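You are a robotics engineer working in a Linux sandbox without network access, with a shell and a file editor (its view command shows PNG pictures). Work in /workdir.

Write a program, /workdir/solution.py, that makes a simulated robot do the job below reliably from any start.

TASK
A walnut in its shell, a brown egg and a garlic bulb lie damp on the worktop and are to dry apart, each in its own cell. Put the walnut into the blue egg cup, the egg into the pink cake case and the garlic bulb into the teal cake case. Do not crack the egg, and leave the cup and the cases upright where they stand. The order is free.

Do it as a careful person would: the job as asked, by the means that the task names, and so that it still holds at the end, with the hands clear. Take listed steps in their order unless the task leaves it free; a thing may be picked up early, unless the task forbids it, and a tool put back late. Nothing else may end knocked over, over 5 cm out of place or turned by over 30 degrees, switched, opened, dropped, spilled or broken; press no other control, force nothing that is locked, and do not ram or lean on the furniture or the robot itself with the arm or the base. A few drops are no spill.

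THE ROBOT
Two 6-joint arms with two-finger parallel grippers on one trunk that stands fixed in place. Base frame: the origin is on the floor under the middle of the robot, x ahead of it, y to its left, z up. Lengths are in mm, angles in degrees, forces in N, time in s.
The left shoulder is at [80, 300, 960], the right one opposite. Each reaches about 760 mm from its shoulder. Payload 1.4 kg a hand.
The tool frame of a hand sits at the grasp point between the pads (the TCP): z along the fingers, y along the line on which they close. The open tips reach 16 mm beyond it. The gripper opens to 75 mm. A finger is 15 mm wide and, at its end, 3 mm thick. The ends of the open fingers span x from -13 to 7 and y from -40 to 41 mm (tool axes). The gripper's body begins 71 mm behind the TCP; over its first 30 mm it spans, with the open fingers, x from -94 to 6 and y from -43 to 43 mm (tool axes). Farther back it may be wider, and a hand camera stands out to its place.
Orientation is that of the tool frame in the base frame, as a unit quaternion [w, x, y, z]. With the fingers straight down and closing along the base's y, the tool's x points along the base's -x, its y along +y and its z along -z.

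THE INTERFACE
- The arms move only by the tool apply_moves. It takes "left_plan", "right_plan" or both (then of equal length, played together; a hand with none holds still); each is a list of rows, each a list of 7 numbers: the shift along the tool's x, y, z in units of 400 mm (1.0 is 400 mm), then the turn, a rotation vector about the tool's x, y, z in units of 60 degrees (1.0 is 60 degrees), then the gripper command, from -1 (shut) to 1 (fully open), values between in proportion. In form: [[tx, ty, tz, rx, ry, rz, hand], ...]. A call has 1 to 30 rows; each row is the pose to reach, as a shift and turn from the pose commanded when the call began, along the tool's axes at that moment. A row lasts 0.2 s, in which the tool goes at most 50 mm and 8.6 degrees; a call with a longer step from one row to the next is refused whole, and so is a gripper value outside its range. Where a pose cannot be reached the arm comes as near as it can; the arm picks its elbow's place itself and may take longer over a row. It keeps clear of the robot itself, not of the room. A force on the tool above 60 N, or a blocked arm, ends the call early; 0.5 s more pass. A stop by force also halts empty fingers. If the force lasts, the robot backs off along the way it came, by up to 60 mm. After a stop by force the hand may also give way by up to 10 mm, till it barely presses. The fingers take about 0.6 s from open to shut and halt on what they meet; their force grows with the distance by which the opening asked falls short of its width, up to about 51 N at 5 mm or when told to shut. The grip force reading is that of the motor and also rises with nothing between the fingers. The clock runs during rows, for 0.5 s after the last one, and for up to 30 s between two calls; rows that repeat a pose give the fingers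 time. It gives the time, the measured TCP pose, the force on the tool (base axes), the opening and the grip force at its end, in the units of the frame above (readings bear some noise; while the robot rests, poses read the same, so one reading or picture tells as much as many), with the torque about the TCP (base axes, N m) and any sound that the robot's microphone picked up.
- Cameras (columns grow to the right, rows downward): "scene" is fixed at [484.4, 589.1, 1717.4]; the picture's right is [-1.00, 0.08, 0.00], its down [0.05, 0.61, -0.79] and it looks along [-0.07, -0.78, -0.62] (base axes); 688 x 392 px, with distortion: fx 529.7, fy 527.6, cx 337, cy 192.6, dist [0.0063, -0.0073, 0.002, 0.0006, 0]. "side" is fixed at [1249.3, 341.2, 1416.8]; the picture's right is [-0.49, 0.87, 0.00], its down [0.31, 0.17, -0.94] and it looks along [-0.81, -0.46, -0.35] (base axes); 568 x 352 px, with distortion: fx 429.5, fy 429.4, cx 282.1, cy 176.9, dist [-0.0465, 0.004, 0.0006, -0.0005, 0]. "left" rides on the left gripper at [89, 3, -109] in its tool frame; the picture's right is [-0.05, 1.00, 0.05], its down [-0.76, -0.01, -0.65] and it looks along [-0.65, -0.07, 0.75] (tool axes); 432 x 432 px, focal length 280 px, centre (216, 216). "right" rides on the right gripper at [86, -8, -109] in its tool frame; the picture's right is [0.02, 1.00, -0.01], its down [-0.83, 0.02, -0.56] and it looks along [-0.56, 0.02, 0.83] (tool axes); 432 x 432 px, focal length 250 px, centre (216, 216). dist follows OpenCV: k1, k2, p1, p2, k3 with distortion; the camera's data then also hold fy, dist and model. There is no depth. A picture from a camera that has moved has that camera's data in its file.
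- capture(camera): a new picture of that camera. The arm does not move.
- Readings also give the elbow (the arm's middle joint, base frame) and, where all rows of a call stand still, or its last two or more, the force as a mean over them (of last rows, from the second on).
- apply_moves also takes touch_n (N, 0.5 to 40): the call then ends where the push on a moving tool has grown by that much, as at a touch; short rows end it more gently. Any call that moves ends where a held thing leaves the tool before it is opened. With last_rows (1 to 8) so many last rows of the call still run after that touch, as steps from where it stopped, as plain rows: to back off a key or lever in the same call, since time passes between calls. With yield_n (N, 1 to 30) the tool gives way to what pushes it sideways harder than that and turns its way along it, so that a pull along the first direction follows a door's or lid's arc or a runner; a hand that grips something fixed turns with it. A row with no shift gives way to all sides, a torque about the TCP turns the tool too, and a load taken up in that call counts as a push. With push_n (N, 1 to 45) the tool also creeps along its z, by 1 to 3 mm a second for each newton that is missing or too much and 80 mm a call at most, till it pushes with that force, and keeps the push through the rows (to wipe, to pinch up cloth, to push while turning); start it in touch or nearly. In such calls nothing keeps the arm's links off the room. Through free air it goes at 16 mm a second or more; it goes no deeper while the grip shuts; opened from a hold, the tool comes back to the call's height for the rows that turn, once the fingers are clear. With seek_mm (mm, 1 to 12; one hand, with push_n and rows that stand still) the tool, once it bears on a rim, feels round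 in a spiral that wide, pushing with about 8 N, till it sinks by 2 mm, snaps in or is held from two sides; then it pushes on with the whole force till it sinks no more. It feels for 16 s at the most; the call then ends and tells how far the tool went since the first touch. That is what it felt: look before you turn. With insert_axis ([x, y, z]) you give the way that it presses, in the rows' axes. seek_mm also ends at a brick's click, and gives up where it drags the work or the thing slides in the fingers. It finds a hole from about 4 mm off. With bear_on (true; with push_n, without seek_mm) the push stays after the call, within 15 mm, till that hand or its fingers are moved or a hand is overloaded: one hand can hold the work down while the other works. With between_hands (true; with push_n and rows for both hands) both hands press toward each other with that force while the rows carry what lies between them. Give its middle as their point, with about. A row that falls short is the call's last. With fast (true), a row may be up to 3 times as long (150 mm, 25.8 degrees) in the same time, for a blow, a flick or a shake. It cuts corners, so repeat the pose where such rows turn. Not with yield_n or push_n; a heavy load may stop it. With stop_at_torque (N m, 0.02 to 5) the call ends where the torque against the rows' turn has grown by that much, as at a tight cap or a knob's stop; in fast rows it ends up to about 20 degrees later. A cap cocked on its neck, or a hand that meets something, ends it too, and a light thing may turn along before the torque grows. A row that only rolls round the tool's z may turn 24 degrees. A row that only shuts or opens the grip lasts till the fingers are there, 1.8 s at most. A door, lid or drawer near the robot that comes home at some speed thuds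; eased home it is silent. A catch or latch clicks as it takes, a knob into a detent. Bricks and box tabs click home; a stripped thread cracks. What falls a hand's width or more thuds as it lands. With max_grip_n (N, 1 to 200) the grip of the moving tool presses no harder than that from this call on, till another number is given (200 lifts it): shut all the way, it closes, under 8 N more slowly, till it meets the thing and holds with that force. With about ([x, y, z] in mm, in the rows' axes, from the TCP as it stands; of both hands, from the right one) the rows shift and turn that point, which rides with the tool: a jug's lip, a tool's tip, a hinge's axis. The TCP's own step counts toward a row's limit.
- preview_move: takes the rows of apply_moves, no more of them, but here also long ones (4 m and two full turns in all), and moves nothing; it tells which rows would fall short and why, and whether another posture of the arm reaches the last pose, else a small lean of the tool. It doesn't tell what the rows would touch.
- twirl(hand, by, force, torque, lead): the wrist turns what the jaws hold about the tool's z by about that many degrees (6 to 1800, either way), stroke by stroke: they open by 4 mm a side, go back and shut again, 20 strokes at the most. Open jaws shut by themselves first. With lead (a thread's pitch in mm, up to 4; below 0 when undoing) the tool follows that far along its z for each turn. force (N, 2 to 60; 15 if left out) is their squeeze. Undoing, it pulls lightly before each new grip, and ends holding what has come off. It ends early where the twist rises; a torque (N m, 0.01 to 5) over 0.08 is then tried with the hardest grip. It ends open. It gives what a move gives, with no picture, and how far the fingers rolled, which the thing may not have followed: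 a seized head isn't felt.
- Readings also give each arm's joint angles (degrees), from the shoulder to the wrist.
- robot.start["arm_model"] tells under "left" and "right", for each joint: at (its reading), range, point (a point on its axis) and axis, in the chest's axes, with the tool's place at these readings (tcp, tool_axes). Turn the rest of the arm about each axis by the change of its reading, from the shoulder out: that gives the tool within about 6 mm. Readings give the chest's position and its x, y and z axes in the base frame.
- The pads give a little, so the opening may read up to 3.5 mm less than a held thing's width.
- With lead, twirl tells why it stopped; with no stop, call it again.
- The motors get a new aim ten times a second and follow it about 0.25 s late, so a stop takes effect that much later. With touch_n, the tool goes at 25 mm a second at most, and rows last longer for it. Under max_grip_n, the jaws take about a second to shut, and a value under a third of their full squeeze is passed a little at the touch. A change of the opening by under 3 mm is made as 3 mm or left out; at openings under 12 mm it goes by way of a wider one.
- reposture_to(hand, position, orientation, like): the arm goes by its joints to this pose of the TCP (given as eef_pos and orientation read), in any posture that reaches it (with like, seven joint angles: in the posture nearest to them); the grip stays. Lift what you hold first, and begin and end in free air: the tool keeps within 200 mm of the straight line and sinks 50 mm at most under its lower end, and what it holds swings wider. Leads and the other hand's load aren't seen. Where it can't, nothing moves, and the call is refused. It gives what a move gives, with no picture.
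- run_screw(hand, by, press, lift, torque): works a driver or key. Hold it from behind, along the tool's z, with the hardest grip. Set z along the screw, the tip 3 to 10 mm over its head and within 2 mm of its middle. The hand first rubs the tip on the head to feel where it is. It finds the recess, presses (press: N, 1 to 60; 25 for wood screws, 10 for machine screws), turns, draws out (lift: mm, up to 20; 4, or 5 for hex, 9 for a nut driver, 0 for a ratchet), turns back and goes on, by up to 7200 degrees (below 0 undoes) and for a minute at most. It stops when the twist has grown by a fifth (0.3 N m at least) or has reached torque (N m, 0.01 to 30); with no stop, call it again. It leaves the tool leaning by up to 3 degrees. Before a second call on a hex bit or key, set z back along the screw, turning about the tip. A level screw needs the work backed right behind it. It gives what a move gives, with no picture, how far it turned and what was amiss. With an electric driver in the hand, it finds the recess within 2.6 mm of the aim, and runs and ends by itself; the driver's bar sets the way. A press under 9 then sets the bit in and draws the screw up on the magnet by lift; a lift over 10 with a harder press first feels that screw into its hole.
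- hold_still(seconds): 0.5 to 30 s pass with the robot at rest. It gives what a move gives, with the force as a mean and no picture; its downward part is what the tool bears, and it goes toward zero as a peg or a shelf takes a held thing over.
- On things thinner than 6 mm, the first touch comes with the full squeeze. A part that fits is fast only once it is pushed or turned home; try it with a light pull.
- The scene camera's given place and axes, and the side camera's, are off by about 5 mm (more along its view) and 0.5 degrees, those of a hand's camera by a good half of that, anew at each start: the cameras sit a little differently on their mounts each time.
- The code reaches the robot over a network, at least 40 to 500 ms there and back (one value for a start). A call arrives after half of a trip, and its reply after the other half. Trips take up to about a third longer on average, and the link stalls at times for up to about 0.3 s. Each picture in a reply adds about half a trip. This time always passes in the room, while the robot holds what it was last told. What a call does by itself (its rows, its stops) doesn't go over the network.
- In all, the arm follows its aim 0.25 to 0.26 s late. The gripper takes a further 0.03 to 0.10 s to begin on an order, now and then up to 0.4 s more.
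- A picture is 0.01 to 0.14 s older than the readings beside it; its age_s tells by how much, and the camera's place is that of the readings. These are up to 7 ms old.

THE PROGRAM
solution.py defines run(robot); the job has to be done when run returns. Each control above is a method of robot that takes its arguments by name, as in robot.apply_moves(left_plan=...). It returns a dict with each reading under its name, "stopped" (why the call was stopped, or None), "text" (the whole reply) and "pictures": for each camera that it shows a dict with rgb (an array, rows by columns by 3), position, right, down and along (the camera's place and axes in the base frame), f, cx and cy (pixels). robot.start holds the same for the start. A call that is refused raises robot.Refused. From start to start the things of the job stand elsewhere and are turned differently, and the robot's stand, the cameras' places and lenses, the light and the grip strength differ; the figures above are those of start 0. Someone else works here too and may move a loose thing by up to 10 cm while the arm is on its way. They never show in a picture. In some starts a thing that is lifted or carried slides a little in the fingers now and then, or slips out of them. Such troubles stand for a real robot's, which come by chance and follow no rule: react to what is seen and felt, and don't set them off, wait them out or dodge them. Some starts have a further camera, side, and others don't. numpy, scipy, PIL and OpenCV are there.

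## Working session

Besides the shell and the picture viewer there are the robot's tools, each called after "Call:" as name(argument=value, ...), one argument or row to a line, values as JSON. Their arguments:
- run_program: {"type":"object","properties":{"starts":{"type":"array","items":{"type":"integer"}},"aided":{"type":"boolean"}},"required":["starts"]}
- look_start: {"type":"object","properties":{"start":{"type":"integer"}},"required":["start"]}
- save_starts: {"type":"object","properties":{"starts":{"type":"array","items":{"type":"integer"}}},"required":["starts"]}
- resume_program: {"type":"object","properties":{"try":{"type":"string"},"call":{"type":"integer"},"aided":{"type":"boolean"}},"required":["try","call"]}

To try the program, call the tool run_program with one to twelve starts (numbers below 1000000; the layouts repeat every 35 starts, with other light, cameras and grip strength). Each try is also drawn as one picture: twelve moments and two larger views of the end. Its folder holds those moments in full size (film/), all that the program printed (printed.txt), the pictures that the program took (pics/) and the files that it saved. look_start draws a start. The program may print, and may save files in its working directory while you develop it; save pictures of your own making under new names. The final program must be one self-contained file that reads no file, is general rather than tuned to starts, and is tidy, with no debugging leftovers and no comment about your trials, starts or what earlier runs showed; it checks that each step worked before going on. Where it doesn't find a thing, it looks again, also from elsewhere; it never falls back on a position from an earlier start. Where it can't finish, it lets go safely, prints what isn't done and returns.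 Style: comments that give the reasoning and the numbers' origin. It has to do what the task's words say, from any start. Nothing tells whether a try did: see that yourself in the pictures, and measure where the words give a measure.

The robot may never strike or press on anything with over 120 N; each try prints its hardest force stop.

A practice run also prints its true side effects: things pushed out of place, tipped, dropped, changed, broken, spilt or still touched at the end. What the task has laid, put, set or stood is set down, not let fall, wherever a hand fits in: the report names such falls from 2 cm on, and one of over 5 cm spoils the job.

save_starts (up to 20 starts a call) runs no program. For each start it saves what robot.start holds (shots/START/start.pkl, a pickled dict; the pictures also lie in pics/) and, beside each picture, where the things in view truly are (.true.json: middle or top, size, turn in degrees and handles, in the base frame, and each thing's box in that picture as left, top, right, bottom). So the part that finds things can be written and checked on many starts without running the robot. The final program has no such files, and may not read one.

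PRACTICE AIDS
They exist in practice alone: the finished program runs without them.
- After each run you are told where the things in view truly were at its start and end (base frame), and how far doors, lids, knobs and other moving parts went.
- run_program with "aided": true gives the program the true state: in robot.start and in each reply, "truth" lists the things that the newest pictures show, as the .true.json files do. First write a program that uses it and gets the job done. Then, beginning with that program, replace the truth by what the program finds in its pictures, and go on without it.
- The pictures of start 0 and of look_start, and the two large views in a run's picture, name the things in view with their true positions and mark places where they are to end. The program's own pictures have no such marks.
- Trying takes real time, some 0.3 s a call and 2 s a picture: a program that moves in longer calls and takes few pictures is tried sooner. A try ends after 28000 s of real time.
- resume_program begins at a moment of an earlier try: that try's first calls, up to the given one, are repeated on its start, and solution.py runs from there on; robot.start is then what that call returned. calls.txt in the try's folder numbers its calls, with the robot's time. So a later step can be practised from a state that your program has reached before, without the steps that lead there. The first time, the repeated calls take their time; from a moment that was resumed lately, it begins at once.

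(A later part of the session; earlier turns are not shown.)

```bash
cd /workdir && cat src/40_map.py src/50_plan.py
```

```text
# ------------------------------------------------------------------- the map

# Spreads of what is unknown. A fixed camera or an arm's foot is off by 5 mm,
# the former also by 0.5 degrees. The 2 to 6 degrees by which a hand is off are
# put down to its joints, mostly the wrist's: a part that stays, a part that
# drifts over 40 degrees of that joint's turn, and some play.
SHIFT_SPREAD = 5.0
FIXED_SPREAD = np.array([3.0, 3.0, 3.0, 0.7, 0.7, 0.7])
JOINT_SPREAD = np.array([0.6, 0.4, 0.4, 2.2, 1.4, 2.4])
JOINT_DRIFT = np.array([0.3, 0.2, 0.2, 0.25, 0.9, 0.3])
JOINT_PLAY = np.array([0.13, 0.07, 0.04, 0.06, 0.1, 0.06])
DRIFT_SPAN = 40.0
# As the elbow straightens past 42 degrees (97 % of the arm's length), the hand
# strays from its reading by a further 0.3 mm a degree.
STRETCHED, STRETCH_SPREAD = 42.0, 0.32
# The search for the worktop begins 50 mm under the shoulders.
TABLE_GUESS, TABLE_SPREAD, SCALE_SPREAD = 910.0, 15.0, 0.025
BLUR_SPREAD = 0.0015  # radians, half a pixel: blur shifts all edges of a camera alike
# A thing counts as moved where that lowers the fit's sum of squares this much.
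MOVE_EVIDENCE = 40.0


class Map:
    """The things' places and the cameras' errors, fitted together to all outlines.

    A shot is a camera pose as read: six joint angles for a hand camera, place
    and rotation vector for a fixed one. A stay is a thing from one move of it
    to the next, so pictures from before a move still tell the cameras' errors.
    """

    def __init__(self):
        self.mounts = {}
        self.cameras, self.shots = [], np.empty((0, 6))
        self.kinds, self.stays, self.outlines = [], {}, {}
        self.fit = {"table": np.zeros((1, 1)), "scale": np.zeros((len(NAMES), 1)),
                    "camera": np.zeros((len(CAMERAS), 7)), "stay": np.empty((0, 4)),
                    "error": np.empty((0, 6))}
        self.held, self.placed, self.refuted = None, set(), []

    @property
    def table(self):
        return TABLE_GUESS + self.fit["table"][0, 0]

    def scale(self, name):
        return 1 + self.fit["scale"][NAMES.index(name), 0]

    def foot(self, name):
        return np.append(self.fit["stay"][self.stays[name], :2], self.table)

    def middle(self, name):
        return self.foot(name) + self.scale(name) * half_height(name) * UP

    def oval(self, name):
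        oval = self.fit["stay"][self.stays[name], 2:] if name in self.stays else np.zeros(2)
        return oval / max(1.0, length(oval))

    def width(self, name, directions):
        return 2 * self.scale(name) * extent(name, directions, self.oval(name))

    def sought(self):
        """The things that should stand on the worktop."""
        return [name for name in NAMES if name != self.held and name not in self.placed]

    def filled(self, cell):
        return any(JOBS[thing] == cell for thing in self.placed)

    def astray(self, places):
        """How far places lie beyond the known free worktop: 30 mm round where things have stood."""
        ways = turn(np.arange(0, 360, 15)[:, None] * UP)[:, :2, 0].T
        bounds = (self.fit["stay"][:, :2] @ ways).max(0, initial=-1e4) + 30
        return np.maximum((places[:, :2] @ ways - bounds).max(1), 0)

    def begin_stay(self, name, place):
        self.stays[name] = len(self.kinds)
        self.kinds.append(NAMES.index(name))
        self.fit["stay"] = np.vstack([self.fit["stay"], [*place[:2], 0, 0]])

    def shift(self, camera, shots, fit=None):
        """How far the camera is out of place as a whole at rows of shots."""
        steady, growing = (fit or self.fit)["camera"][CAMERAS.index(camera), 1:].reshape(2, 3)
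        return steady + growing * lack(shots[..., 2:3], STRETCHED) * (camera in HANDS)

    def tool_poses(self, hand, joints):
        """Where the tool truly is at rows of joint readings."""
        places, axes = forward(hand, joints + self.error(hand, joints))
        return places + self.shift(hand, joints), axes

    def camera_poses(self, camera, shots):
        if camera not in HANDS:
            return shots[:, :3], turn(shots[:, 3:])
        places, axes = forward(camera, shots)
        return places + axes @ self.mounts[camera][0], axes @ self.mounts[camera][1]

    def likeness(self, camera, shots):
        """Covariances, 6 x given x stored, of these shots' errors with the stored ones'."""
        same = np.array([other == camera for other in self.cameras])
        if camera not in HANDS:
            return FIXED_SPREAD[:, None, None] ** 2 * np.tile(same, (len(shots), 1))
        near = np.exp(-0.5 * ((shots.T[:, :, None] - self.shots.T[:, None]) / DRIFT_SPAN) ** 2)
        return (JOINT_SPREAD[:, None, None] ** 2 + JOINT_DRIFT[:, None, None] ** 2 * near) * same

    def error_stiffness(self):
        rows = [self.likeness(camera, shot[None]) for camera, shot in zip(self.cameras, self.shots)]
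        return np.linalg.inv(np.concatenate(rows, axis=1) + JOINT_PLAY[:, None, None] ** 2 * np.eye(len(rows)))

    def error(self, camera, shots):
        """True minus read, as expected from the shots so far, with the play as it was at the last."""
        if camera not in self.cameras:
            return np.zeros_like(shots)
        pull = np.einsum("jmn,nj->jm", self.error_stiffness(), self.fit["error"])
        steady = np.einsum("jkm,jm->kj", self.likeness(camera, np.atleast_2d(shots)), pull)
        return steady.reshape(shots.shape) + JOINT_PLAY ** 2 * pull[:, self.last_shot(camera)]

    def last_shot(self, camera):
        return max(k for k, other in enumerate(self.cameras) if other == camera)

    def misfit(self, fit, owners, normals):
        """By how many standard deviations each grazing plane misses its thing."""
        origins, axes = np.zeros((len(self.shots), 3)), np.zeros((len(self.shots), 3, 3))
        for camera in set(self.cameras):
            own = np.array(self.cameras) == camera
            origins[own], axes[own] = self.camera_poses(camera, (self.shots + fit["error"])[own])
            origins[own] += self.shift(camera, self.shots[own], fit)
        kind, shot = owners["scale"], owners["error"]
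        (table,), (scale,), (blur, *_), (x, y, *oval), _ = (fit[key][owners[key]].T for key in fit)
        normals = np.einsum("nij,nj->ni", axes[shot], normals)
        feet = np.c_[x, y, TABLE_GUESS + table] - origins[shot]
        reach = np.choose(kind, [extent(n, normals, oval) + half_height(n) * normals[:, 2] for n in NAMES])
        # An edge is good to about a pixel; the garlic is lumpy besides.
        spread = np.hypot(np.where(kind == NAMES.index("garlic"), 1.8, 0.5), 0.003 * length(feet))
        return ((normals * feet).sum(1) + (1 + scale) * reach + blur * length(feet)) / spread

    def solve(self):
        """Gauss-Newton with an ever narrower Cauchy loss; gives the remaining cost."""
        shot, stay = np.repeat(list(self.outlines), [len(n) for n in self.outlines.values()], axis=0).T
        owners = {"table": 0 * shot, "scale": np.array(self.kinds)[stay], "stay": stay, "error": shot,
                  "camera": np.array([CAMERAS.index(camera) for camera in self.cameras])[shot]}
        data = owners, np.concatenate(list(self.outlines.values()))
        errors = np.einsum("jmn,jk->mjnk", self.error_stiffness(), np.eye(6)).reshape(self.shots.size, -1)
        cameras = np.array([BLUR_SPREAD, *[SHIFT_SPREAD] * 3, *[STRETCH_SPREAD] * 3] * len(CAMERAS))
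        prior = linalg.block_diag(TABLE_SPREAD ** -2, np.eye(len(NAMES)) / SCALE_SPREAD ** 2, np.diag(cameras ** -2),
                                  np.diag([0, 0, 2.0, 2.0] * len(self.kinds)), errors)
        values = np.concatenate([part.ravel() for part in self.fit.values()])
        for width in (30.0, 8.0, 3.0, 1.0, 1.0, 1.0):
            misses, blocks = self.misfit(self.fit, *data), []
            for key, part in self.fit.items():
                block = np.zeros((len(misses), *part.shape))
                for column, nudge in enumerate(1e-4 * np.eye(part.shape[1])):
                    nudged = self.misfit({**self.fit, key: part + nudge}, *data)
                    block[np.arange(len(misses)), owners[key], column] = (nudged - misses) / 1e-4
                blocks.append(block.reshape(len(misses), -1))
            slopes = np.hstack(blocks)
            weighted = slopes.T / (1 + (misses / width) ** 2)
            values -= np.linalg.solve(weighted @ slopes + prior + 1e-4 * np.eye(len(values)),
                                      weighted @ misses + prior @ values)
            parts = np.split(values.copy(), np.cumsum([part.size for part in self.fit.values()]))
            self.fit = {key: new.reshape(old.shape) for (key, old), new in zip(self.fit.items(), parts)}
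        return np.log1p(self.misfit(self.fit, *data) ** 2).sum() + values @ prior @ values

    def find(self, view, name):
        """Where the picture shows the thing on the worktop, or None."""
        if name in self.stays:
            centre = self.middle(name)
            if view.shows(view.project(centre + 0.5 * view.rim(name, centre, 8))).sum() < 5:
                return None
            radius = 130  # as far as it may be moved, and the map's error
        else:
            # The things lie together, within the arms' reach.
            feet = [self.foot(other) for other in self.stays] or [[400.0, 0.0, self.table]]
            centre, radius = np.mean(feet, axis=0) + half_height(name) * UP, 520 if self.stays else 1000
        spots = centre + disc(radius, 5.0)
        taken = [self.middle(other) for other in self.stays if other != name]
        for place in taken + [place for other, place in self.refuted if other == name]:
            spots = spots[length((spots - place)[:, :2]) > 36]
        middle, score = search(view, name, spots, 0.15 * (length(spots - centre) / radius) ** 2)
        return search_across(view, name, middle, 8)[0] if score > 0.6 else None

    def shows_placed(self, view, thing):
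        """Whether the picture shows the thing in its cell, within 20 mm of where that stood."""
        cell = JOBS[thing]
        return cell in self.stays and match_filled(view, thing, self.foot(cell) + disc(20, 2.0)).max() > 0.75

    def take_in(self, view, shot, names):
        """Seek these things in the picture and refit; gives the names of those seen."""
        error = self.error(view.camera, shot)
        (origin,), (view.axes,) = self.camera_poses(view.camera, (shot + error)[None])
        view.origin = origin + self.shift(view.camera, shot)
        known = sorted(self.stays, key=lambda name: length(self.middle(name) - view.origin))
        seen, robot_mask = {}, view.hidden.copy()
        for name in known + [name for name in names if name not in self.stays]:
            middle = self.find(view, name) if name in names and not self.filled(name) else None
            if middle is not None:
                normals = outline(view, name, middle, self.oval(name))
                if len(normals) >= 9:
                    seen[name] = middle, normals
                    if name not in self.stays:
                        self.begin_stay(name, middle)
            if name in self.stays:
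                middle = self.middle(name) if middle is None else middle
                view.hide(middle + view.rim(name, middle, 16, self.oval(name)), 1)
        view.hidden = robot_mask
        if not seen:
            return set()
        if view.camera in HANDS or view.camera not in self.cameras:
            self.cameras.append(view.camera)
            self.shots = np.vstack([self.shots, shot])
            self.fit["error"] = np.vstack([self.fit["error"], error])

        def suppose(moved):
            trial = copy.deepcopy(self)
            for name, (middle, normals) in seen.items():
                if name in moved:
                    trial.begin_stay(name, middle)
                trial.outlines[self.last_shot(view.camera), trial.stays[name]] = normals
            return trial.solve() + MOVE_EVIDENCE * len(moved), moved, trial

        best = suppose([])
        surprise = {name: length(seen[name][0] - self.middle(name)) for name in seen}
        for name in sorted(seen, key=surprise.get, reverse=True):
            if surprise[name] > 4:
                best = min(best, suppose(best[1] + [name]), key=lambda guess: guess[0])
        self.__dict__.update(best[2].__dict__)
        return set(seen)


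# ------------------------------------------------------------------ planning

# Bounds of the azimuth (from straight outward), tilt and roll. Leaning outward
# keeps the hand's body on the robot's side, away from what stands at the wall.
ATTITUDES = [(-60, 60), (5, 85), (-115, 115)]
READY = 55.0  # the open tips clear the egg's top from this far out
LIFT = 11.0  # things are carried low: an egg hardly survives a fall of 25 mm
RANDOM = np.random.default_rng(0)


class Setback(Exception):
    """A step did not work out; the message says what was seen or felt."""


def minimise(cost, bounds, start=None, count=1500):
    """Random search of a box, then ever closer round the best choices."""
    low, high = np.transpose(bounds)
    choices = RANDOM.uniform(low, high, (count, len(low))) if start is None else start[None]
    for spread in np.geomspace(0.15 if start is None else 0.04, 0.006, 10):
        best = choices[np.argsort(cost(choices))[:8]]
        nudges = RANDOM.normal(size=(count // 6, len(low))) * spread * (high - low)
        choices = np.vstack([best, np.clip(RANDOM.choice(best, len(nudges)) + nudges, low, high)])
    return choices[np.argmin(cost(choices))]


def rotate(axes, vectors):
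    return (axes @ vectors[..., None])[..., 0]


def slope(axes):
    """By how many degrees the pads lean from upright."""
    return np.degrees(np.arcsin(np.abs(axes[..., 2, 1])))


def way_out(axes):
    """Half up, half back along the fingers, and parallel to the pads."""
    return rotate(axes, unit((axes[..., 2, :] - UP) * [1, 0, 1]))


def way_up(axes):
    """The steepest way parallel to the pads, for one mm of height."""
    way = rotate(axes, axes[..., 2, :] * [1, 0, 1])
    return way / np.maximum(way[..., 2:], 0.1)


def hand_spheres(lens, lens_axes):
    """Spheres that cover a hand: centre in the tool frame, radius, side of the finger."""
    corners = finger_corners(1, 0)
    edges = [np.linspace(corners[k], corners[k + 1], count, endpoint=False).reshape(-1, 3)
             for k, count in enumerate((2, 2, 2, 1))]
    finger = [(np.concatenate(edges), 0), (np.linspace((-84, 13, -62), (-3, 13, -62), 5), 15)]
    parts = [(points * [1, side, 1], radius, side) for points, radius in finger for side in (-1, 1)]
    parts += [(np.linspace((x, -34, -78), (x, 34, -78), 4), 12, 0) for x in (-85, -3)]
    # The wrist, the camera's bracket, and the camera, a cube of about 23 mm.
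    parts += [(np.linspace((WRIST[0], 0, -105), WRIST, 3), 33, 0),
              (np.linspace((-5, 0, -115), lens, 5, endpoint=False), 9, 0),
              ([lens - 12 * lens_axes[:, 2]], 17.5, 0)]
    return np.array([(*point, radius, side) for points, radius, side in parts for point in points])


@dataclass
class Aim:
    """A hand pose tied to a thing: offset (tool frame) goes to shift from its foot."""
    name: str
    shift: np.ndarray
    axes: np.ndarray
    offset: np.ndarray
    choice: np.ndarray
    width: float = OPEN  # the opening at the pose itself
    play: float = 0.0  # what each finger stands wider on the way in

    @property
    def opening(self):
        return np.minimum(self.width + 2 * self.play, OPEN)

    def pose(self, world, up=0.0):
        return world.foot(self.name) + self.shift - rotate(self.axes, self.offset) + up * UP, self.axes

    def approach(self, world, out):
        """A pose on the way in, 3 mm higher than the opened lower finger needs."""
        hover = 3 + self.play * np.abs(self.axes[..., 2, 1])
        return self.pose(world)[0] + hover[..., None] * way_up(self.axes) + out * way_out(self.axes), self.axes


@dataclass
class Load:
    """A held thing: its middle in the tool frame, and the tool's axes when it was gripped."""
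    name: str
    offset: np.ndarray
    axes: np.ndarray
    oval: np.ndarray

    def spheres(self):
        """One sphere at each end, in the form of hand_spheres."""
        half_length, _, radius = HALF_AXES[self.name]
        heading = np.arctan2(self.oval[1], self.oval[0]) / 2
        end = (half_length - radius) * np.array([np.cos(heading), np.sin(heading), 0]) @ self.axes
        return [(*(self.offset + sign * end), radius, 0) for sign in (-1, 1)]


class Planner:
    """Chooses one arm's poses and paths. It reckons in true poses, not readings."""

    def __init__(self, world, hand):
        self.world, self.hand = world, hand

    def readings(self, places, axes):
        """The joint readings that give these poses, and how many mm the arm lacks."""
        joints, short = inverse(self.hand, places, axes, LEAST_BEND)
        for _ in range(3):
            true, short = inverse(self.hand, places - self.world.shift(self.hand, joints), axes, LEAST_BEND)
            joints = true - self.world.error(self.hand, joints)
        return joints, short

    def nearest(self, places, axes):
        return np.clip(self.readings(places, axes)[0], JOINT_LOW, JOINT_HIGH)

    def strain(self, places, axes):
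        """By how many mm and degrees poses are out of range; 2 degrees are kept for friction."""
        joints, short = self.readings(places, axes)
        return short + (lack(joints, JOINT_LOW + 2) + lack(JOINT_HIGH - 2, joints)).sum(1)

    def spheres(self, places, axes, opening, load=None):
        places, axes = np.reshape(places, (-1, 3)), np.reshape(axes, (-1, 3, 3))
        spheres = np.vstack([hand_spheres(*self.world.mounts[self.hand]), *(load.spheres() if load else [])])
        local = spheres[:, :3] + np.multiply.outer(opening, spheres[:, 4:] * [0, 0.5, 0])
        points = places[:, None] + local @ axes.transpose(0, 2, 1)
        # The forearm lies above the line from the wrist to the shoulder.
        wrist = places + axes @ WRIST
        forearm = wrist[:, None] + np.array([[50], [100], [150]]) * unit(PIVOT[self.hand] - wrist)[:, None]
        return np.hstack([points, forearm]), np.append(spheres[:, 3], [33, 33, 33])

    def gaps(self, places, axes, opening, load=None, ignore=None):
        """The hand's least distances from the worktop and from the things on it.

        A cell counts as solid: fingers that open inside it wedge there.
        """
        world = self.world
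        points, radii = self.spheres(places, axes, opening, load)
        x, y, z = np.moveaxis(points - world.table * UP, -1, 0).astype(np.float32, order="C")
        nearest = np.full(z.shape, 1e3, np.float32)
        for name in set(world.stays) - {ignore}:
            size = CIRCLES[name][-1] if name in CIRCLES else (HALF_AXES[name][0], 2 * half_height(name))
            (radius, top), foot = np.float32(world.scale(name) * np.array(size)), np.float32(world.foot(name))
            # What lies in a cell stands up to 20 mm over its rim.
            side, above = np.sqrt((x - foot[0]) ** 2 + (y - foot[1]) ** 2) - radius, z - top - 20 * world.filled(name)
            gap = np.where((side > 0) & (above > 0), np.sqrt(side ** 2 + above ** 2), np.maximum(side, above))
            nearest = np.minimum(nearest, gap)
        return np.array([(z - radii).min(1), (nearest - radii).min(1)])

    def aim(self, name, shift, offset, choice):
        x, y, _ = (self.world.foot(name) + shift - PIVOT[self.hand]).T
        azimuth, tilt, roll = choice[..., :3].T
        return Aim(name, shift, attitude(np.degrees(np.arctan2(y, x)) + azimuth, tilt, roll), offset, choice)

    def outward(self, name):
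        return unit((self.world.foot(name) - PIVOT[self.hand]) * [1, 1, 0])

    def awkwardness(self, aim):
        """Costs: high for being out of range, small for a stretched elbow and an odd attitude."""
        pose = aim.pose(self.world)
        bend = self.readings(*pose)[0][:, 2] - FOREARM_BEND
        return (20 * self.strain(*pose) + self.strain(*aim.approach(self.world, READY)) + (lack(bend, 30) / 9) ** 2
                + (((aim.choice[:, :3] - [0, 32, 0]) / [30, 25, 70]) ** 2).sum(1))

    def look(self, name, margin, azimuth=0.0):
        """A steep view of the thing from 240 mm, with the hand margin mm clear of everything."""
        def aim_of(choice):
            return self.aim(name, half_height(name) * UP, choice[..., 3:], choice)

        def cost(choices):
            aim = aim_of(choices)
            sight = rotate(aim.axes, aim.offset - self.world.mounts[self.hand][0])
            return (self.awkwardness(aim) + lack(self.gaps(*aim.pose(self.world), OPEN).min(0), margin)
                    + ((choices[:, 0] - azimuth) / 10) ** 2 + lack(choices[:, 1], 28)
                    + ((length(sight) - 240) / 40) ** 2 + 8 * unit(sight)[:, 2])

        return aim_of(minimise(cost, ATTITUDES + [(-10, 15), (0, 0), (80, 200)]))

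    def room(self, aim):
        """The least gaps to the worktop and to the other things, at the aim and on the way in."""
        gaps = [self.gaps(*aim.approach(self.world, out), aim.opening, ignore=aim.name) for out in (0, 25, READY)]
        return np.min([*gaps, self.gaps(*aim.pose(self.world), aim.width, ignore=aim.name)], axis=0)

    def checked(self, aim):
        """Refuse an aim that is merely the least bad one."""
        if self.strain(*aim.pose(self.world)) > 8:
            raise Setback(f"the {aim.name} is beyond the {self.hand} arm's reach")
        if self.room(aim).min() < -2:
            raise Setback(f"there is no room for the hand at the {aim.name}")
        return aim

    def grasp(self, thing, earlier=None):
        """A grip across the thing's short axis.

        Far out the hand has to lie flat and roll to keep its camera off the
        worktop. The thing is then held by the pads' lower corners; that it
        sits short of their ends matters most, lest it be squeezed out of reach.
        """
        world = self.world

        def aim_of(choice):
            aim = self.aim(thing, world.middle(thing) - world.foot(thing), choice[..., 3:6], choice)
            aim.width, aim.play = world.width(thing, aim.axes[..., 1]), choice[..., 6]
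            return aim

        def cost(choices):
            aim = aim_of(choices)
            above, beside = self.room(aim)
            return (self.awkwardness(aim) + 2 * lack(above, 3) + 30 * lack(above, 0)
                    + lack(beside, 16) + 3 * lack(beside, 9) + 20 * lack(beside, 2)
                    + (slope(aim.axes) / 14) ** 2 + 10 * aim.width / HALF_AXES[thing][1] + 50 / aim.play
                    + length((aim.offset - GRIP_POINT[thing]) / [1.6, 1, 1]) ** 2)

        bounds = ATTITUDES + [(-5, 11), (0, 0), (2, 18), (4, 11)]
        return self.checked(aim_of(minimise(cost, bounds, earlier and earlier.choice)))

    def release(self, load, cell, width, earlier=None):
        """The lowest pose over the cell's middle with the fingers 2.5 mm above its rim."""
        rim = 2 * half_height(cell) * self.world.scale(cell)

        def aim_of(choice):
            aim = self.aim(cell, choice[..., 3:4] * UP - choice[..., 4:] * self.outward(cell), load.offset, choice)
            # From between leaning pads the thing rolls off the lower one, by 5 mm at 30 degrees.
            aim.shift = aim.shift - 12 * aim.axes[..., 2, 1:2] * aim.axes[..., 1] * [1, 1, 0]
            aim.width = width + LET_GO
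            return aim

        def cost(choices):
            aim = aim_of(choices)
            height, short = choices[:, 3:].T
            points, radii = self.spheres(*aim.pose(self.world), aim.width)
            tips = points[:, radii == 0, 2].min(1) - self.world.table - rim
            gap = np.minimum(tips, self.gaps(*aim.pose(self.world), aim.width).min(0))
            return (self.awkwardness(aim) + 8 * lack(gap, 2.5) + lack(self.room(aim)[1], 14)
                    + lack(choices[:, 1], 28) + lack(34, choices[:, 1]) / 8 + (slope(aim.axes) / 26) ** 4
                    + height / 2 + (short / 2.5) ** 2)

        bounds = ATTITUDES + [(rim + 6, rim + 38), (0, 8)]
        return self.checked(aim_of(minimise(cost, bounds, earlier and earlier.choice)))

    def rest(self, load, middle, width):
        """A pose that sets the load down near middle, within easy reach and with room all round."""
        world, anchor = self.world, next(iter(self.world.stays))

        def aim_of(choice):
            aim = self.aim(anchor, (middle + choice[..., 3:] - world.foot(anchor)) * [1, 1, 0], load.offset, choice)
            depth = world.scale(load.name) * extent(load.name, aim.axes[..., 2, :] @ load.axes.T, load.oval)
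            aim.shift = aim.shift + (depth[..., None] + 1) * UP
            return aim

        def cost(choices):
            aim = aim_of(choices)
            spots = world.foot(anchor) + aim.shift
            above, beside = self.gaps(*aim.pose(world), width + LET_GO)
            return (self.awkwardness(aim) + 3 * lack(above, 2) + lack(beside, 45) / 2 + world.astray(spots)
                    + (slope(aim.axes) / 10) ** 2 + lack(570, length(spots - PIVOT[self.hand])) / 10
                    + length(choices[:, 3:]) / 25)

        return aim_of(minimise(cost, ATTITUDES + [(-220, 220), (-220, 220), (0, 0)]))

    def path(self, start, end, opening, load, margin):
        """Joint waypoints from one reading to another.

        The empty hand goes over what stands in its way; a load stays low and
        rather goes round.
        """
        line = np.linspace(start, end, 25)
        straight, axes = self.world.tool_poses(self.hand, line)
        aside = np.sin(np.linspace(0, np.pi, 25))[:, None] * unit(np.cross(straight[-1] - straight[0], UP))
        ends = self.gaps(straight[[0, -1]], axes[[0, -1]], opening, load)
        margins = np.array([[LIFT if load else margin], [margin]])

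        def track(bend):
            places = straight + bend * aside
            # A degree of turn moves the camera by 1.5 mm.
            steps = length(np.diff(places[:, :2], axis=0)) + 1.5 * length(line[1, 3:] - line[0, 3:])
            run = np.r_[0, np.cumsum(steps)]
            apart = np.abs(run - run[:, None])
            # The margins grow from what the two ends have.
            wanted = np.minimum((ends[..., None] - 0.5 + 0.4 * apart[[0, -1]]).min(1), margins)
            if load:
                places[1:-1, 2] = self.world.table + half_height(load.name)
            for _ in range(50):
                poses = self.world.tool_poses(self.hand, self.nearest(places, axes))
                crowded = lack(self.gaps(*poses, opening, load), wanted).max(0)[1:-1]
                if not crowded.any():
                    break
                places[1:-1, 2] += np.where(crowded > 0, np.maximum(crowded, 2), 0)
            places[:, 2] = (places[:, 2] - 0.9 * apart).max(1)  # ramps instead of steps
            high = lack(self.world.table + 45, places[1:, 2])
            return steps @ (1 + high / 4 + self.world.astray(places[1:])), places

        tracks = map(track, (0, 35, -35, 70, -70, 110, -110) if load else [0])
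        return np.vstack([self.nearest(min(tracks, key=lambda found: found[0])[1], axes), end])
```

```bash
cd /workdir && cat src/60_move.py src/70_job.py
```

```text
# -------------------------------------------------------------------- moving

# Degrees by which the shoulder and the elbow stop short of their commands, and
# by which the shoulder sags; together they make up to 10 mm of height.
FRICTION, SAG = (0.7, 0.25), 0.16


class Arm:
    """Moves one arm, works its gripper and looks through its camera."""

    def __init__(self, robot, world, hand):
        self.robot, self.world, self.hand = robot, world, hand
        self.plan = Planner(world, hand)
        self.note(robot.start)
        self.command, self.home_swing = self.joints, self.joints[0]
        self.opening, self.load = OPEN, None
        view = View(hand, robot.start["pictures"][hand])
        (place,), (axes,) = forward(hand, self.joints)
        self.given_mount = world.mounts[hand] = (view.origin - place) @ axes, axes.T @ view.axes
        self.mount_errors = []

    def note(self, reply):
        axes = Rotation.from_quat(np.roll(reply[self.hand + "_orientation"], -1)).as_matrix()
        self.joints = inverse(self.hand, np.array(reply[self.hand + "_eef_pos"]), axes)[0][0]
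        self.width, self.elbow = reply[self.hand + "_gripper_width"], reply[self.hand + "_elbow"]

    def pose(self):
        """Where the tool truly is, as far as the map can tell."""
        (place,), (axes,) = self.world.tool_poses(self.hand, self.joints)
        return place, axes

    def play(self, path, **options):
        """Command these joint angles, one set to a row."""
        for first in range(0, len(path), 30):
            part = np.clip(path[first:first + 30], JOINT_LOW, JOINT_HIGH)
            places, axes = forward(self.hand, np.vstack([self.command, part]))
            rows = np.c_[(places[1:] - places[0]) @ axes[0] / 400, turn_of(axes[0].T @ axes[1:]) / 60,
                         np.full(len(part), 2 * self.opening / OPEN - 1)]
            reply = self.robot.apply_moves(**{self.hand + "_plan": rows.tolist()}, **options)
            self.note(reply)
            self.command = self.joints if reply["stopped"] else part[-1]
            if reply["stopped"]:
                raise Setback(f"the {self.hand} arm stopped: {reply['stopped']}")

    def follow(self, waypoints, step):
        """Go through joint waypoints at up to step mm and 7 degrees a row."""
        corners = np.vstack([self.command, waypoints])
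        fine = np.vstack([corners[:1], *(np.linspace(a, b, 21)[1:] for a, b in zip(corners, corners[1:]))])
        places, axes = forward(self.hand, fine)
        turns = turn_of(axes[1:] @ axes[:-1].transpose(0, 2, 1))
        clock = np.r_[0, np.cumsum(np.maximum(length(np.diff(places, axis=0)) / step, length(turns) / 7))]
        ticks = np.linspace(0, clock[-1], int(clock[-1]) + 2)[1:]
        self.play(np.transpose([np.interp(ticks, clock, angles) for angles in fine.T]))

    def travel(self, pose, margin=14.0, stay_low=False):
        """Go to a pose clear of what stands in the way; with stay_low, only up to the last climb."""
        end = self.plan.nearest(*pose)[0]
        path = self.plan.path(self.joints, end, max(self.width, self.opening), self.load, margin)
        if stay_low:
            heights = forward(self.hand, path)[0][:, 2]
            path = path[:np.flatnonzero(heights < heights.min() + 5)[-1] + 1]
        # The shoulder alone makes up for the height that friction and sag would cost.
        path[:, 1] += np.tanh(np.diff(path, axis=0, prepend=[self.joints])[:, 1:3] / 0.1) @ FRICTION - SAG
        self.follow(path, 22 if self.load else 35)

    def settle(self, pose, tolerance, slack=3.0):
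        """Close in on a pose by the readings; gives the distance that is left.

        Friction leaves the tool up to 10 mm to either side of a command, so
        each step covers only 70 % of the way. Each joint that moves adds its
        scatter, so as few move as will do while the tool is within slack degrees.
        """
        place, axes = pose
        few = np.eye(6)[[0, 1, 3]]
        for count in range(10):
            end, allowed = self.plan.nearest(place, axes)[0], tolerance + 0.25 * count
            read, told, goal = forward(self.hand, [self.joints, self.command, end])[0]
            if read[2] > max(told[2] + 18, goal[2]):
                # So far above its command it bears on something, with some 5 N: press no harder.
                end = self.plan.nearest(place + (read[2] - goal[2]) * UP, axes)[0]
                goal = forward(self.hand, end)[0][0]
            levers = forward(self.hand, self.joints + few)[0] - read
            angles = np.linalg.lstsq(levers.T, goal - read, rcond=None)[0]
            step = angles * (np.abs(angles) * length(levers) > allowed / 2) @ few
            askew = end - self.joints - step
            if max(abs(askew[1:4].sum()), *np.abs(askew[4:])) > slack + 0.1 * count:
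                step = end - self.joints
            elif length(goal - read) < allowed:
                break
            # The shoulder sticks till its command leads it by its friction: take most of that up at once.
            way, lead = np.sign(step[1]), (self.command - self.joints)[1:3] @ [1, 0.5] + SAG
            self.follow([self.command + 0.7 * step + few[1] * way * lack(way * lead, 0.7 * FRICTION[0])], 14)
        return length(self.pose()[0] - place)

    def back_off(self, distance):
        """Draw the hand out parallel to its pads, so that they brush nothing."""
        place, axes = self.pose()
        if self.settle((place + distance * way_out(axes), axes), 8) > distance / 2:
            raise Setback(f"the {self.hand} hand did not come away")

    def mask(self, view):
        """Mark this arm, as links 45 mm in radius, in a fixed camera's picture."""
        place, axes = self.pose()
        lens = place + axes @ self.given_mount[0]
        chain = np.array([PIVOT[self.hand], self.elbow, place + axes @ WRIST, place - 30 * axes[:, 2], lens])
        for link in zip(chain, chain[1:]):
            view.hide(np.array(link)[:, None] + 45 * np.vstack([np.eye(3), -np.eye(3)]))

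    def set_fingers(self, opening, **options):
        self.opening = min(opening, OPEN)
        self.play([self.command], **options)

    def let_go(self):
        """Open a little and draw out.

        Fingers that bear on a cell's wall would carry it off, so they close
        again by 3 mm first; if they were held up, they open anew higher up.
        """
        opening = self.width + LET_GO
        self.load = self.world.held = None
        for _ in range(3):
            self.set_fingers(opening)
            free = self.width > opening - 1.5
            self.set_fingers(self.width - 3.2)
            if free:
                break
            place, axes = self.pose()
            self.settle((place + 6 * UP, axes), 2)
        self.back_off(50)

    def lay_down(self):
        """The last resort: lower the load on the spot until it bears, and let go."""
        place, axes = self.pose()
        place[2] = self.world.table + half_height(self.load.name) - axes[2] @ self.load.offset
        self.settle((place, axes), 2)
        self.let_go()

    def look(self):
        """Take a picture into the map; gives the names of the things that it shows."""
        world = self.world
        view = View(self.hand, self.robot.capture(camera=self.hand)["pictures"][self.hand])
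        lens, lens_axes = self.given_mount
        axes = view.axes @ lens_axes.T
        place = view.origin - axes @ lens
        self.joints = inverse(self.hand, place, axes)[0][0]
        error = mount_error(view, place, axes, self.width) if self.width > OPEN - 1 else None
        if error is not None:
            self.mount_errors.append(error)
            world.mounts[self.hand] = lens + np.median(self.mount_errors, axis=0), lens_axes
        view.origin = place + axes @ world.mounts[self.hand][0]
        view.hide(place + np.array([(x, y, -64) for x in (-94, 9) for y in (-70, 70)]) @ axes.T)
        view.hide(place + np.array([(9, y, z) for z in (-64, -110) for y in (-70, 70)]) @ axes.T)
        if self.load:
            self.find_load(view)
        for side in (-1, 1):
            sections = place + finger_corners(side, self.width) @ axes.T
            for k in range(len(sections) - 1):
                view.hide(sections[k:k + 2])
        self.view = view
        # Things farther than 380 mm are seen too flat to be of use.
        names = [name for name in world.sought() if name not in world.stays
                 or length(world.middle(name) - view.origin) < 380]
        return world.take_in(view, self.joints, names)

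    def find_load(self, view):
        """Refit where the held thing sits between the pads, and mask it in the picture."""
        load, (lens, lens_axes) = self.load, self.world.mounts[self.hand]
        # Seen as if the hand still stood as at the grip, the thing lies level.
        view.origin, view.axes = load.axes @ lens, load.axes @ lens_axes
        middle, score = search_across(view, load.name, load.axes @ load.offset, 16)
        normals = outline(view, load.name, middle, load.oval) @ view.axes.T if score > 0.3 else []
        if len(normals) >= 5:
            reach = self.world.scale(load.name) * extent(load.name, normals, load.oval)
            misses = normals @ (load.axes @ load.offset - view.origin) + reach
            slopes = normals @ load.axes * [1, 0, 1]
            # The outline tells the distance only weakly, and that of lumpy garlic hardly at all.
            damping = (2.0 if load.name == "garlic" else 0.15) * np.eye(3)
            load.offset = load.offset - np.linalg.solve(slopes.T @ slopes + damping, slopes.T @ misses)
        middle = load.axes @ load.offset
        view.hide(middle + 1.1 * view.rim(load.name, middle, 16, load.oval))
        (view.origin,), (view.axes,) = self.world.camera_poses(self.hand, self.joints[None])


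# ------------------------------------------------------------------- the job

TRIES = 6  # setbacks with one thing before it is given up
FAR = 670.0  # beyond this the hand has to roll, or its camera would meet the worktop

ROLLED = 20.0  # pads that lean more than this hold a thing by their lower edges


class Job:
    def __init__(self, robot):
        self.robot, self.world = robot, Map()
        self.arms = [Arm(robot, self.world, hand) for hand in HANDS]
        self.fixed = [camera for camera in CAMERAS if camera in robot.start["pictures"] and camera not in HANDS]
        self.busy, self.fetched, self.setbacks = None, set(), dict.fromkeys(JOBS, 0)

    def survey(self, pictures=None):
        """Look through the fixed cameras; gives the things that they show in their cells."""
        world, placed = self.world, set()
        for camera in self.fixed:
            view = View(camera, (pictures or self.robot.capture(camera=camera)["pictures"])[camera])
            for arm in self.arms:
                arm.mask(view)
            world.take_in(view, np.r_[view.origin, turn_of(view.axes)], world.sought())
            placed |= {thing for thing in world.placed if world.shows_placed(view, thing)}
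        return placed

    def rise(self, arm):
        """Straight up first: the hands start below the worktop's edge, or in the sink."""
        place, _ = arm.pose()
        place[2] = max(place[2], self.world.table + 110)
        axes = attitude(arm.home_swing, np.arange(0.0, 60.0, 2.0), 0.0)
        joints, _ = inverse(arm.hand, place, axes)
        arm.follow([joints[np.argmin(arm.plan.strain(place, axes))]], 35)
        self.park(arm)

    def park(self, arm):
        place = PIVOT[arm.hand] + turn(arm.home_swing * UP) @ [235, 0, 75]
        arm.travel((place, attitude(arm.home_swing, 12.0, 0.0)), 30)

    def take(self, arm):
        """Only one arm is out at a time."""
        if self.busy not in (None, arm):
            self.park(self.busy)
        self.busy = arm
        return arm

    def seek(self, name):
        """Find a thing that the map lacks: by the fixed cameras, then by the hands' from high up."""
        if name not in self.world.stays:
            self.take(None)
            self.survey()
        for arm, swing in [(arm, swing) for arm in self.arms[::-1] for swing in (0, 30, -30)]:
            if name in self.world.stays:
                return
            place = PIVOT[arm.hand] + turn(swing * UP) @ [340, 0, 120]
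            self.take(arm).travel((place, attitude(swing, 15.0, 0.0)), 30)
            arm.look()
        if name not in self.world.stays:
            raise Setback(f"the {name} is nowhere to be seen")

    def inspect(self, arm, name):
        """See the thing with the hand camera, or strike it off the map."""
        world, arm.opening = self.world, OPEN
        for azimuth in (0, 25, -25):
            # Until this camera has seen something, the hand may be 35 mm lower than read.
            margin = 30 if arm.hand in world.cameras else 55
            arm.travel(arm.plan.look(name, margin, azimuth).pose(world), margin - 10)
            if name in arm.look():
                return
            self.survey()
        world.refuted.append((name, world.middle(name)))
        del world.stays[name]
        raise Setback(f"the {name} was not where it was expected")

    def close_in(self, arm, aim):
        """Bring the open fingers round the thing in stages, with a look at each."""
        world, rolled = self.world, slope(aim.axes) > ROLLED
        # A flat hand has its body within millimetres of the worktop.
        slack = 1.0 if aim.choice[1] > 50 else 3.0
        arm.opening = aim.opening
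        arm.settle(aim.approach(world, READY - 10), 8)
        for out in (20, 3, 0) if rolled else (20, 3):
            if out == 0:
                # The lower finger has to draw in, or the hand would stand on it.
                aim.play = 3.5
                arm.set_fingers(aim.opening)
            before = world.middle(aim.name)
            arm.settle(aim.approach(world, out), 4 if out else 2, slack)
            arm.look()
            if length(world.middle(aim.name) - before) > 9:
                raise Setback(f"the {aim.name} moved as the hand came down")
        if rolled:
            arm.settle(aim.pose(world, up=4), 1.5, slack)
        if arm.settle(aim.pose(world), 1.5, 2 * slack) > 9:
            raise Setback(f"the hand did not get down to the {aim.name}")

    def pick(self, arm, thing):
        """Grip and lift the thing; tells whether the grip is a sound one."""
        world = self.world
        self.inspect(arm, thing)
        aim = arm.plan.grasp(thing)
        for _ in range(5):
            stay = world.stays[thing]
            arm.travel(aim.approach(world, READY))
            if thing not in arm.look():
                self.inspect(arm, thing)
            moved = world.stays[thing] != stay
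            aim = arm.plan.grasp(thing, None if moved else aim)
            if not moved and length(turn_of(aim.axes @ arm.pose()[1].T)) < 12:
                break
        self.close_in(arm, aim)
        arm.set_fingers(0, max_grip_n=GRIP_FORCE)
        if not 0.7 * aim.width < arm.width < aim.width + 8:
            raise Setback(f"the fingers shut to {arm.width:.0f} mm on the {thing}, not to {aim.width:.0f}")
        place, axes = arm.pose()
        arm.load = Load(thing, (world.middle(thing) - place) @ axes * [1, 0, 1], axes, world.oval(thing))
        # A stretched arm can only rise if it also draws in.
        lift = LIFT * UP - 4 * arm.plan.outward(thing)
        del world.stays[thing]
        world.held = thing
        arm.settle((place + lift, axes), 5)
        arm.look()
        return (slope(axes) < ROLLED and length(arm.load.offset - GRIP_POINT[thing]) < 5
                and arm.width < 2 * world.scale(thing) * HALF_AXES[thing][1] + 4)

    def set_down(self, arm):
        load, (place, axes) = arm.load, arm.pose()
        aim = arm.plan.rest(load, place + axes @ load.offset, arm.width)
        arm.travel(aim.pose(self.world, up=LIFT - 2))
        arm.settle(aim.pose(self.world), 2, slack=7)
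        place, axes = arm.pose()
        self.world.begin_stay(load.name, place + axes @ load.offset)
        arm.let_go()

    def put(self, arm, cell):
        world, thing = self.world, arm.load.name
        aim = arm.plan.release(arm.load, cell, arm.width)
        for stay_low in (True, False, False, False):
            arm.travel(aim.pose(world, up=12), stay_low=stay_low)
            arm.look()
            aim = arm.plan.release(arm.load, cell, arm.width, aim)
            if length((aim.pose(world)[0] - arm.pose()[0])[:2]) < 15:
                break
        arm.settle(aim.pose(world, up=7), 3.5)
        # No turn of the wrist now: that may overshoot, and an egg breaks where it tips its case.
        if arm.settle(aim.pose(world), 1.5, slack=7) > 8:
            raise Setback(f"the {thing} did not get down into the {cell}")
        world.placed.add(thing)
        arm.let_go()
        self.confirm(arm, thing)

    def confirm(self, arm, thing):
        """See the thing in its cell with the hand camera, or count it as not placed."""
        world = self.world
        for azimuth in (None, 0, 30):
            if azimuth is not None:
                arm.travel(arm.plan.look(JOBS[thing], 30, azimuth).pose(world))
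            arm.look()
            arm.opening = OPEN
            if world.shows_placed(arm.view, thing):
                return
        world.placed.remove(thing)
        raise Setback(f"the {thing} is not seen in the {JOBS[thing]}")

    def distance(self, arm, name):
        return length((self.world.foot(name) - PIVOT[arm.hand])[:2])

    def nearest_arm(self, *names):
        return min(self.arms, key=lambda arm: max(self.distance(arm, name) for name in names))

    def transfer(self, thing):
        cell = JOBS[thing]
        self.seek(cell)
        self.seek(thing)
        arm = self.take(self.nearest_arm(thing, cell))
        self.inspect(arm, cell)
        if self.pick(arm, thing) or thing in self.fetched:
            self.put(arm, cell)
        else:
            # A poor grip only serves to fetch the thing to where a sound one can be had.
            self.set_down(arm)
            self.fetched.add(thing)

    def recover(self):
        """After a setback: empty the hand, park the arm and look at everything anew."""
        world, arm, lost = self.world, self.busy, None
        if arm is None:
            return
        if arm.load:
            arm.set_fingers(0)
            if arm.width > HALF_AXES[arm.load.name][1]:
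                self.set_down(arm)
            else:
                lost, arm.load, world.held = world.held, None, None
        if arm.opening == 0:
            arm.set_fingers(arm.width + 12)
        place, _ = arm.pose()
        if place[2] < world.table + 80:
            arm.back_off(READY)
        arm.opening = OPEN
        if lost and length((place - world.foot(JOBS[lost]))[:2]) < 45:
            # It may have slipped straight into its cell.
            world.placed.add(lost)
            self.attempt(self.confirm, arm, lost)
        self.take(None)
        self.survey()

    def review(self):
        """See that all still lies in its cell: by the fixed cameras or else from close by."""
        self.take(None)
        for thing in sorted(self.world.placed - self.survey()):
            self.confirm(self.take(self.nearest_arm(JOBS[thing])), thing)
        self.take(None)

    def attempt(self, step, *arguments):
        """Tells whether the step worked, and prints what was amiss."""
        try:
            step(*arguments)
        except (Setback, self.robot.Refused, np.linalg.LinAlgError) as setback:
            print(f"Setback: {setback}.")
            return False
        return True

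    def next_thing(self):
        """The nearest thing that is left; but far ones go first, as the wrist
        then lies too low to clear a filled cell."""
        def urgency(thing):
            reach = self.distance(self.nearest_arm(thing), thing) if thing in self.world.stays else FAR
            return self.setbacks[thing], reach <= FAR, reach

        left = [thing for thing in JOBS if thing not in self.world.placed and self.setbacks[thing] < TRIES]
        return min(left, key=urgency, default=None)

    def fill_cells(self):
        while thing := self.next_thing():
            if not self.attempt(self.transfer, thing):
                self.setbacks[thing] += 1
                if not any(self.attempt(self.recover) for _ in range(3)):
                    if self.busy and self.busy.load:
                        self.busy.lay_down()
                    raise Setback("the arm does not come free")
        self.review()

    def work(self):
        self.attempt(self.survey, self.robot.start["pictures"])
        for arm in self.arms:
            self.attempt(self.rise, arm)
        self.attempt(self.survey)
        # Further rounds mend what the review finds amiss.
        if not any(self.attempt(self.fill_cells) for _ in range(3)):
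            self.attempt(self.recover)
        for thing in JOBS:
            if thing not in self.world.placed:
                print(f"Not done: the {thing} is not in the {JOBS[thing]}.")


def run(robot):
    Job(robot).work()
```

```bash
cd /workdir && cat dev.py x_far.py lg.sh build.sh; ./lg.sh 024_start66 15 45; ls runs/024_start66
```

```text
# ---- dev instrumentation
import builtins,pickle,time,traceback,sys
np.set_printoptions(precision=1,suppress=True,linewidth=220)
_f=open('out.txt','w');_S={'t':0,'n':0,'truth':None,'log':[]}
_ORD=['walnut','blue cup','egg','pink case','garlic','teal case']
def _log(*a): builtins.print(f"{_S['t']:.0f}",*a,file=_f,flush=True)
def print(*a): _log('PRINT',*a);builtins.print(*a)
def _wrap(cls,name,after):
    f=getattr(cls,name)
    def g(self,*a,**k):
        t=time.process_time();r=f(self,*a,**k);after(self,r,a,time.process_time()-t);return r
    setattr(cls,name,g)
def _pl(kind):
    def after(s,r,a,t):
        w=a[2]+LET_GO if kind=='rest' else r.width
        p=r.pose(s.world);P=(p[0][None],p[1][None])
        _log('PLAN',kind,r.name,s.hand,'r',round(length((s.world.foot(r.name)+r.shift-PIVOT[s.hand])[:2])),r.choice,'slope',round(slope(r.axes)),'w',round(w,1),'strain',s.strain(*P),'gaps',np.ravel(s.gaps(*P,w,ignore=r.name if kind=='grasp' else None)),'q',s.readings(*P)[0][0],f'{t:.1f}s')
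    return after
for _k in('look','grasp','release','rest'): _wrap(Planner,_k,_pl(_k))
def _pa(s,r,a,t):
    if a[3]:
        P,A=s.world.tool_poses(s.hand,r);_log('  carry',np.rint((P+A@a[3].offset)[::2,2]-s.world.table-half_height(a[3].name)).astype(int),f'{t:.1f}s')
_wrap(Planner,'path',_pa)
_wrap(Arm,'travel',lambda s,r,a,t:_log('  travel err',s.pose()[0]-a[0][0],_tr()) if s.load else 0)
_wrap(Arm,'settle',lambda s,r,a,t:_log('  settle err',s.pose()[0]-a[0][0],'Fz',_S['r'][s.hand+'_ft_force'][2],_tr()))
_wrap(Arm,'set_fingers',lambda s,r,a,t:_log('  fingers',a,s.width,_S['r'][s.hand+'_gripper_force'],'tcp',s.pose()[0]-s.world.table*UP,_tr()))
def _tr():
    o=[]
    for t in (_S['truth'] or [])[:6]:
        k=(t['name'],t.get('centre'))
        if k not in _S['t0'] and k[0] in('walnut','egg cup','egg','garlic','silicone cake case'):
            _S['t0'].append(k);o.append(f"{k[0][-4:]}@{k[1][0]:.0f},{k[1][1]:.0f},{k[1][2]-_S['z']:.0f}/{t.get('tilt')}")
    return ' '.join(o)
_o=outline
def outline(view,name,middle,oval):
    N=_o(view,name,middle,oval);c=unit((middle-view.origin)@view.axes)
    for n in N:
        t=unit(c-n*(n@c));w=np.cross(n,t)*.008
        view.__dict__.setdefault('marks',[]).append(view.project(view.origin+100*np.array([t-w,t+w])@view.axes.T))
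    return N
def _took(m,seen,a,t):
    v=a[0];im=np.clip(v.rgb,0,255).astype(np.uint8).copy();_S['n']+=1
    cs,_=cv2.findContours(v.hidden,cv2.RETR_LIST,cv2.CHAIN_APPROX_SIMPLE);cv2.drawContours(im,cs,-1,(0,160,255),1)
    for k in getattr(v,'marks',[]): cv2.line(im,*[tuple(np.rint(x*16).astype(int)) for x in k],(255,0,0),1,cv2.LINE_AA,4)
    cv2.putText(im,f"{_S['n']} t{_S['t']:.0f}",(4,22),0,.7,(255,0,0),2);cv2.imwrite(f"v{_S['n']:03d}.jpg",im[...,::-1])
    new=[NAMES[i] for i in m.kinds[_S.get('k',0):]];_S['k']=len(m.kinds)
    _log('VIEW',_S['n'],v.camera,''.join(n[0] if n in seen else '.' for n in _ORD),'table',round(m.table,1),m.fit['error'][-1] if len(m.shots) else '',{n:m.foot(n)[:2] for n in new if n in m.stays} or '',_tr())
_wrap(Map,'take_in',_took)
def _sp(m,r,a,t):
    if JOBS[a[1]] in m.stays:
        s=match_filled(a[0],a[1],m.foot(JOBS[a[1]])+disc(20,2.)).max()
        if s>.3 or a[1] in m.placed: _log('  FILLED',a[0].camera,a[1],a[1] in m.placed,round(s,2))
_wrap(Map,'shows_placed',_sp)
_lg=Arm.let_go
def _let(s):
    T=_S['truth'];L=s.load;c=JOBS[L.name]
    if T and L.name in s.world.placed:
        p,A=s.pose();f=s.world.foot(c);near=lambda k,x:min((np.array(t['centre']) for t in T if t['name'] in k),key=lambda v:length(v-x),default=x*0)
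        o=s.plan.outward(c);B=np.array([o,np.cross(UP,o),UP]);d=near((L.name,),p)-near(('egg cup','silicone cake case'),f)*[1,1,0]-_S['z']*UP
        _log('REL',L.name,'true',B@d,'est-true',B@(p+A@L.offset-f-d),'first-true',B@(p+A@L.first-f-d))
    _lg(s)
Arm.let_go=_let
_li=Load.__init__
def _li2(s,*a): _li(s,*a);s.first=s.offset.copy()
Load.__init__=_li2
_wrap(Arm,'find_load',lambda s,r,a,t:_log('  load',s.load.offset,s.width))
class _R:
    def __init__(s,r): s.r=r;s.start=r.start;s.Refused=r.Refused;_S['z']=r.start['truth'][0]['foot_top_z'][0] if 'truth' in r.start else 0;_S['t0']=[(t['name'],t.get('centre')) for t in r.start.get('truth',[])]
    def __getattr__(s,k):
        def f(**kw):
            r=getattr(s.r,k)(**kw)
            if 'time' in r: _S['t']=r['time'];_S['r']=r
            _S['truth']=r.get('truth');_S['log'].append((k,kw,{a:b for a,b in r.items() if a!='truth'}))
            for l in r['text'].split('\n'):
                if any(w in l for w in('reach','sound','hear','stop','thud')): _log('  !!',l[:200])
            return r
        return f
_run=run
def run(robot):
    try: _run(_R(robot))
    except Exception: print(traceback.format_exc()[-300:])
    _log('END');pickle.dump((robot.start,_S['log']),open('log.pkl','wb'))

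_k=[0]
def _shot(s,r,a,t):
    if s.pose()[0][2]-s.world.table<42 and s.width<40:
        rep=s.robot.capture(camera=s.hand);im=rep['pictures'][s.hand]['rgb'][100:260,136:296].copy();im=cv2.resize(im,None,fx=1.4,fy=1.4,interpolation=cv2.INTER_CUBIC);_k[0]+=1
        p,A=s.pose();x=(s.world.middle('walnut')-p)@A if 'walnut' in s.world.stays else np.zeros(3)
        cv2.putText(im,f"{_k[0]} w{s.width:.0f} {x.round()}",(4,16),0,.5,(255,0,0),2);cv2.imwrite(f'x{_k[0]:03d}.png',im[...,::-1]);_log('X',_k[0],x,s.width,_tr())
_wrap(Arm,'settle',_shot);_wrap(Arm,'set_fingers',_shot)
def _end(*a): raise SystemError
_wrap(Job,'set_down',lambda *a:(print('FETCHED'),_end()))
Job.put=Job.recover=_end
_nt=Job.next_thing
def _next(s):
    return 'walnut'
if 1: Job.next_thing=_next
traceback.format_exc=lambda f=traceback.format_exc:'' if 'SystemError' in f() else f()
#!/bin/bash
# lg.sh RUN t0 t1
awk -v a=$2 -v b=$3 '$1+0>=a && $1+0<=b' runs/$1/out.txt | grep -v "  path" | sed 's/ q \[.*//; s/table [0-9.]* \[[^]]*\]//; s/array//g; s/  */ /g' | cut -c1-170
#!/bin/bash
cd /workdir; cat src/*.py > solution.py; [ "$1" = dev ] && cat dev.py >> solution.py; python -m py_compile solution.py; wc -l solution.py
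16 VIEW 6 right w..... 
16 PLAN grasp walnut right r 737 [ 9.2 65.5 -38.7 4.6 0. 10.9 10.9] slope 35 w 29.3 strain [-0.] gaps [ 0.1 44.9]
20 VIEW 7 right w..... 
20 PLAN grasp walnut right r 736 [ 7.2 65.3 -37.5 4.5 0. 10.1 10.8] slope 34 w 29.6 strain [0.] gaps [ 0. 47.4]
21 settle err [-4.5 0. 6.5] Fz -0.6 
23 settle err [-1.4 0.3 2. ] Fz -1.6 
23 VIEW 8 right w..... 
26 settle err [-0.8 0.4 1.9] Fz 0.3 
26 VIEW 9 right ...... 
27 fingers (np.float64(36.62983356522502),) 37.0 0.0 tcp [742.7 -63.8 34.7] 
27 X 1 [17.1 -0.1 19.2] 37.0 
30 settle err [ 0.5 -0. 2.4] Fz 0.9 lnut@770,-71,14/0
30 X 2 [11.4 1.7 13.7] 37.0 
30 VIEW 10 right ...... 
38 settle err [ 0.4 -0.3 2.8] Fz 2.2 lnut@774,-72,14/0
38 X 3 [ 9.4 4.3 12.5] 37.0 
39 settle err [0.9 0. 6.4] Fz 1.2 
39 X 4 [ 9.3 4.2 11.8] 37.0 
41 !! stopped in row 1 (right hand): the held thing left the tool; the commanded pose is now the measured one
41 PRINT Setback: the right arm stopped: stopped in row 1 (right hand): the held thing left the tool; the commanded pose is now the measured one.
41 PRINT 
41 END
calls.txt
film
film.png
log.pkl
out.txt
pics
printed.txt
solution.py
v001.jpg
v002.jpg
v003.jpg
v004.jpg
v005.jpg
v006.jpg
v007.jpg
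v008.jpg
v009.jpg
v010.jpg
x001.png
x002.png
x003.png
x004.png
```

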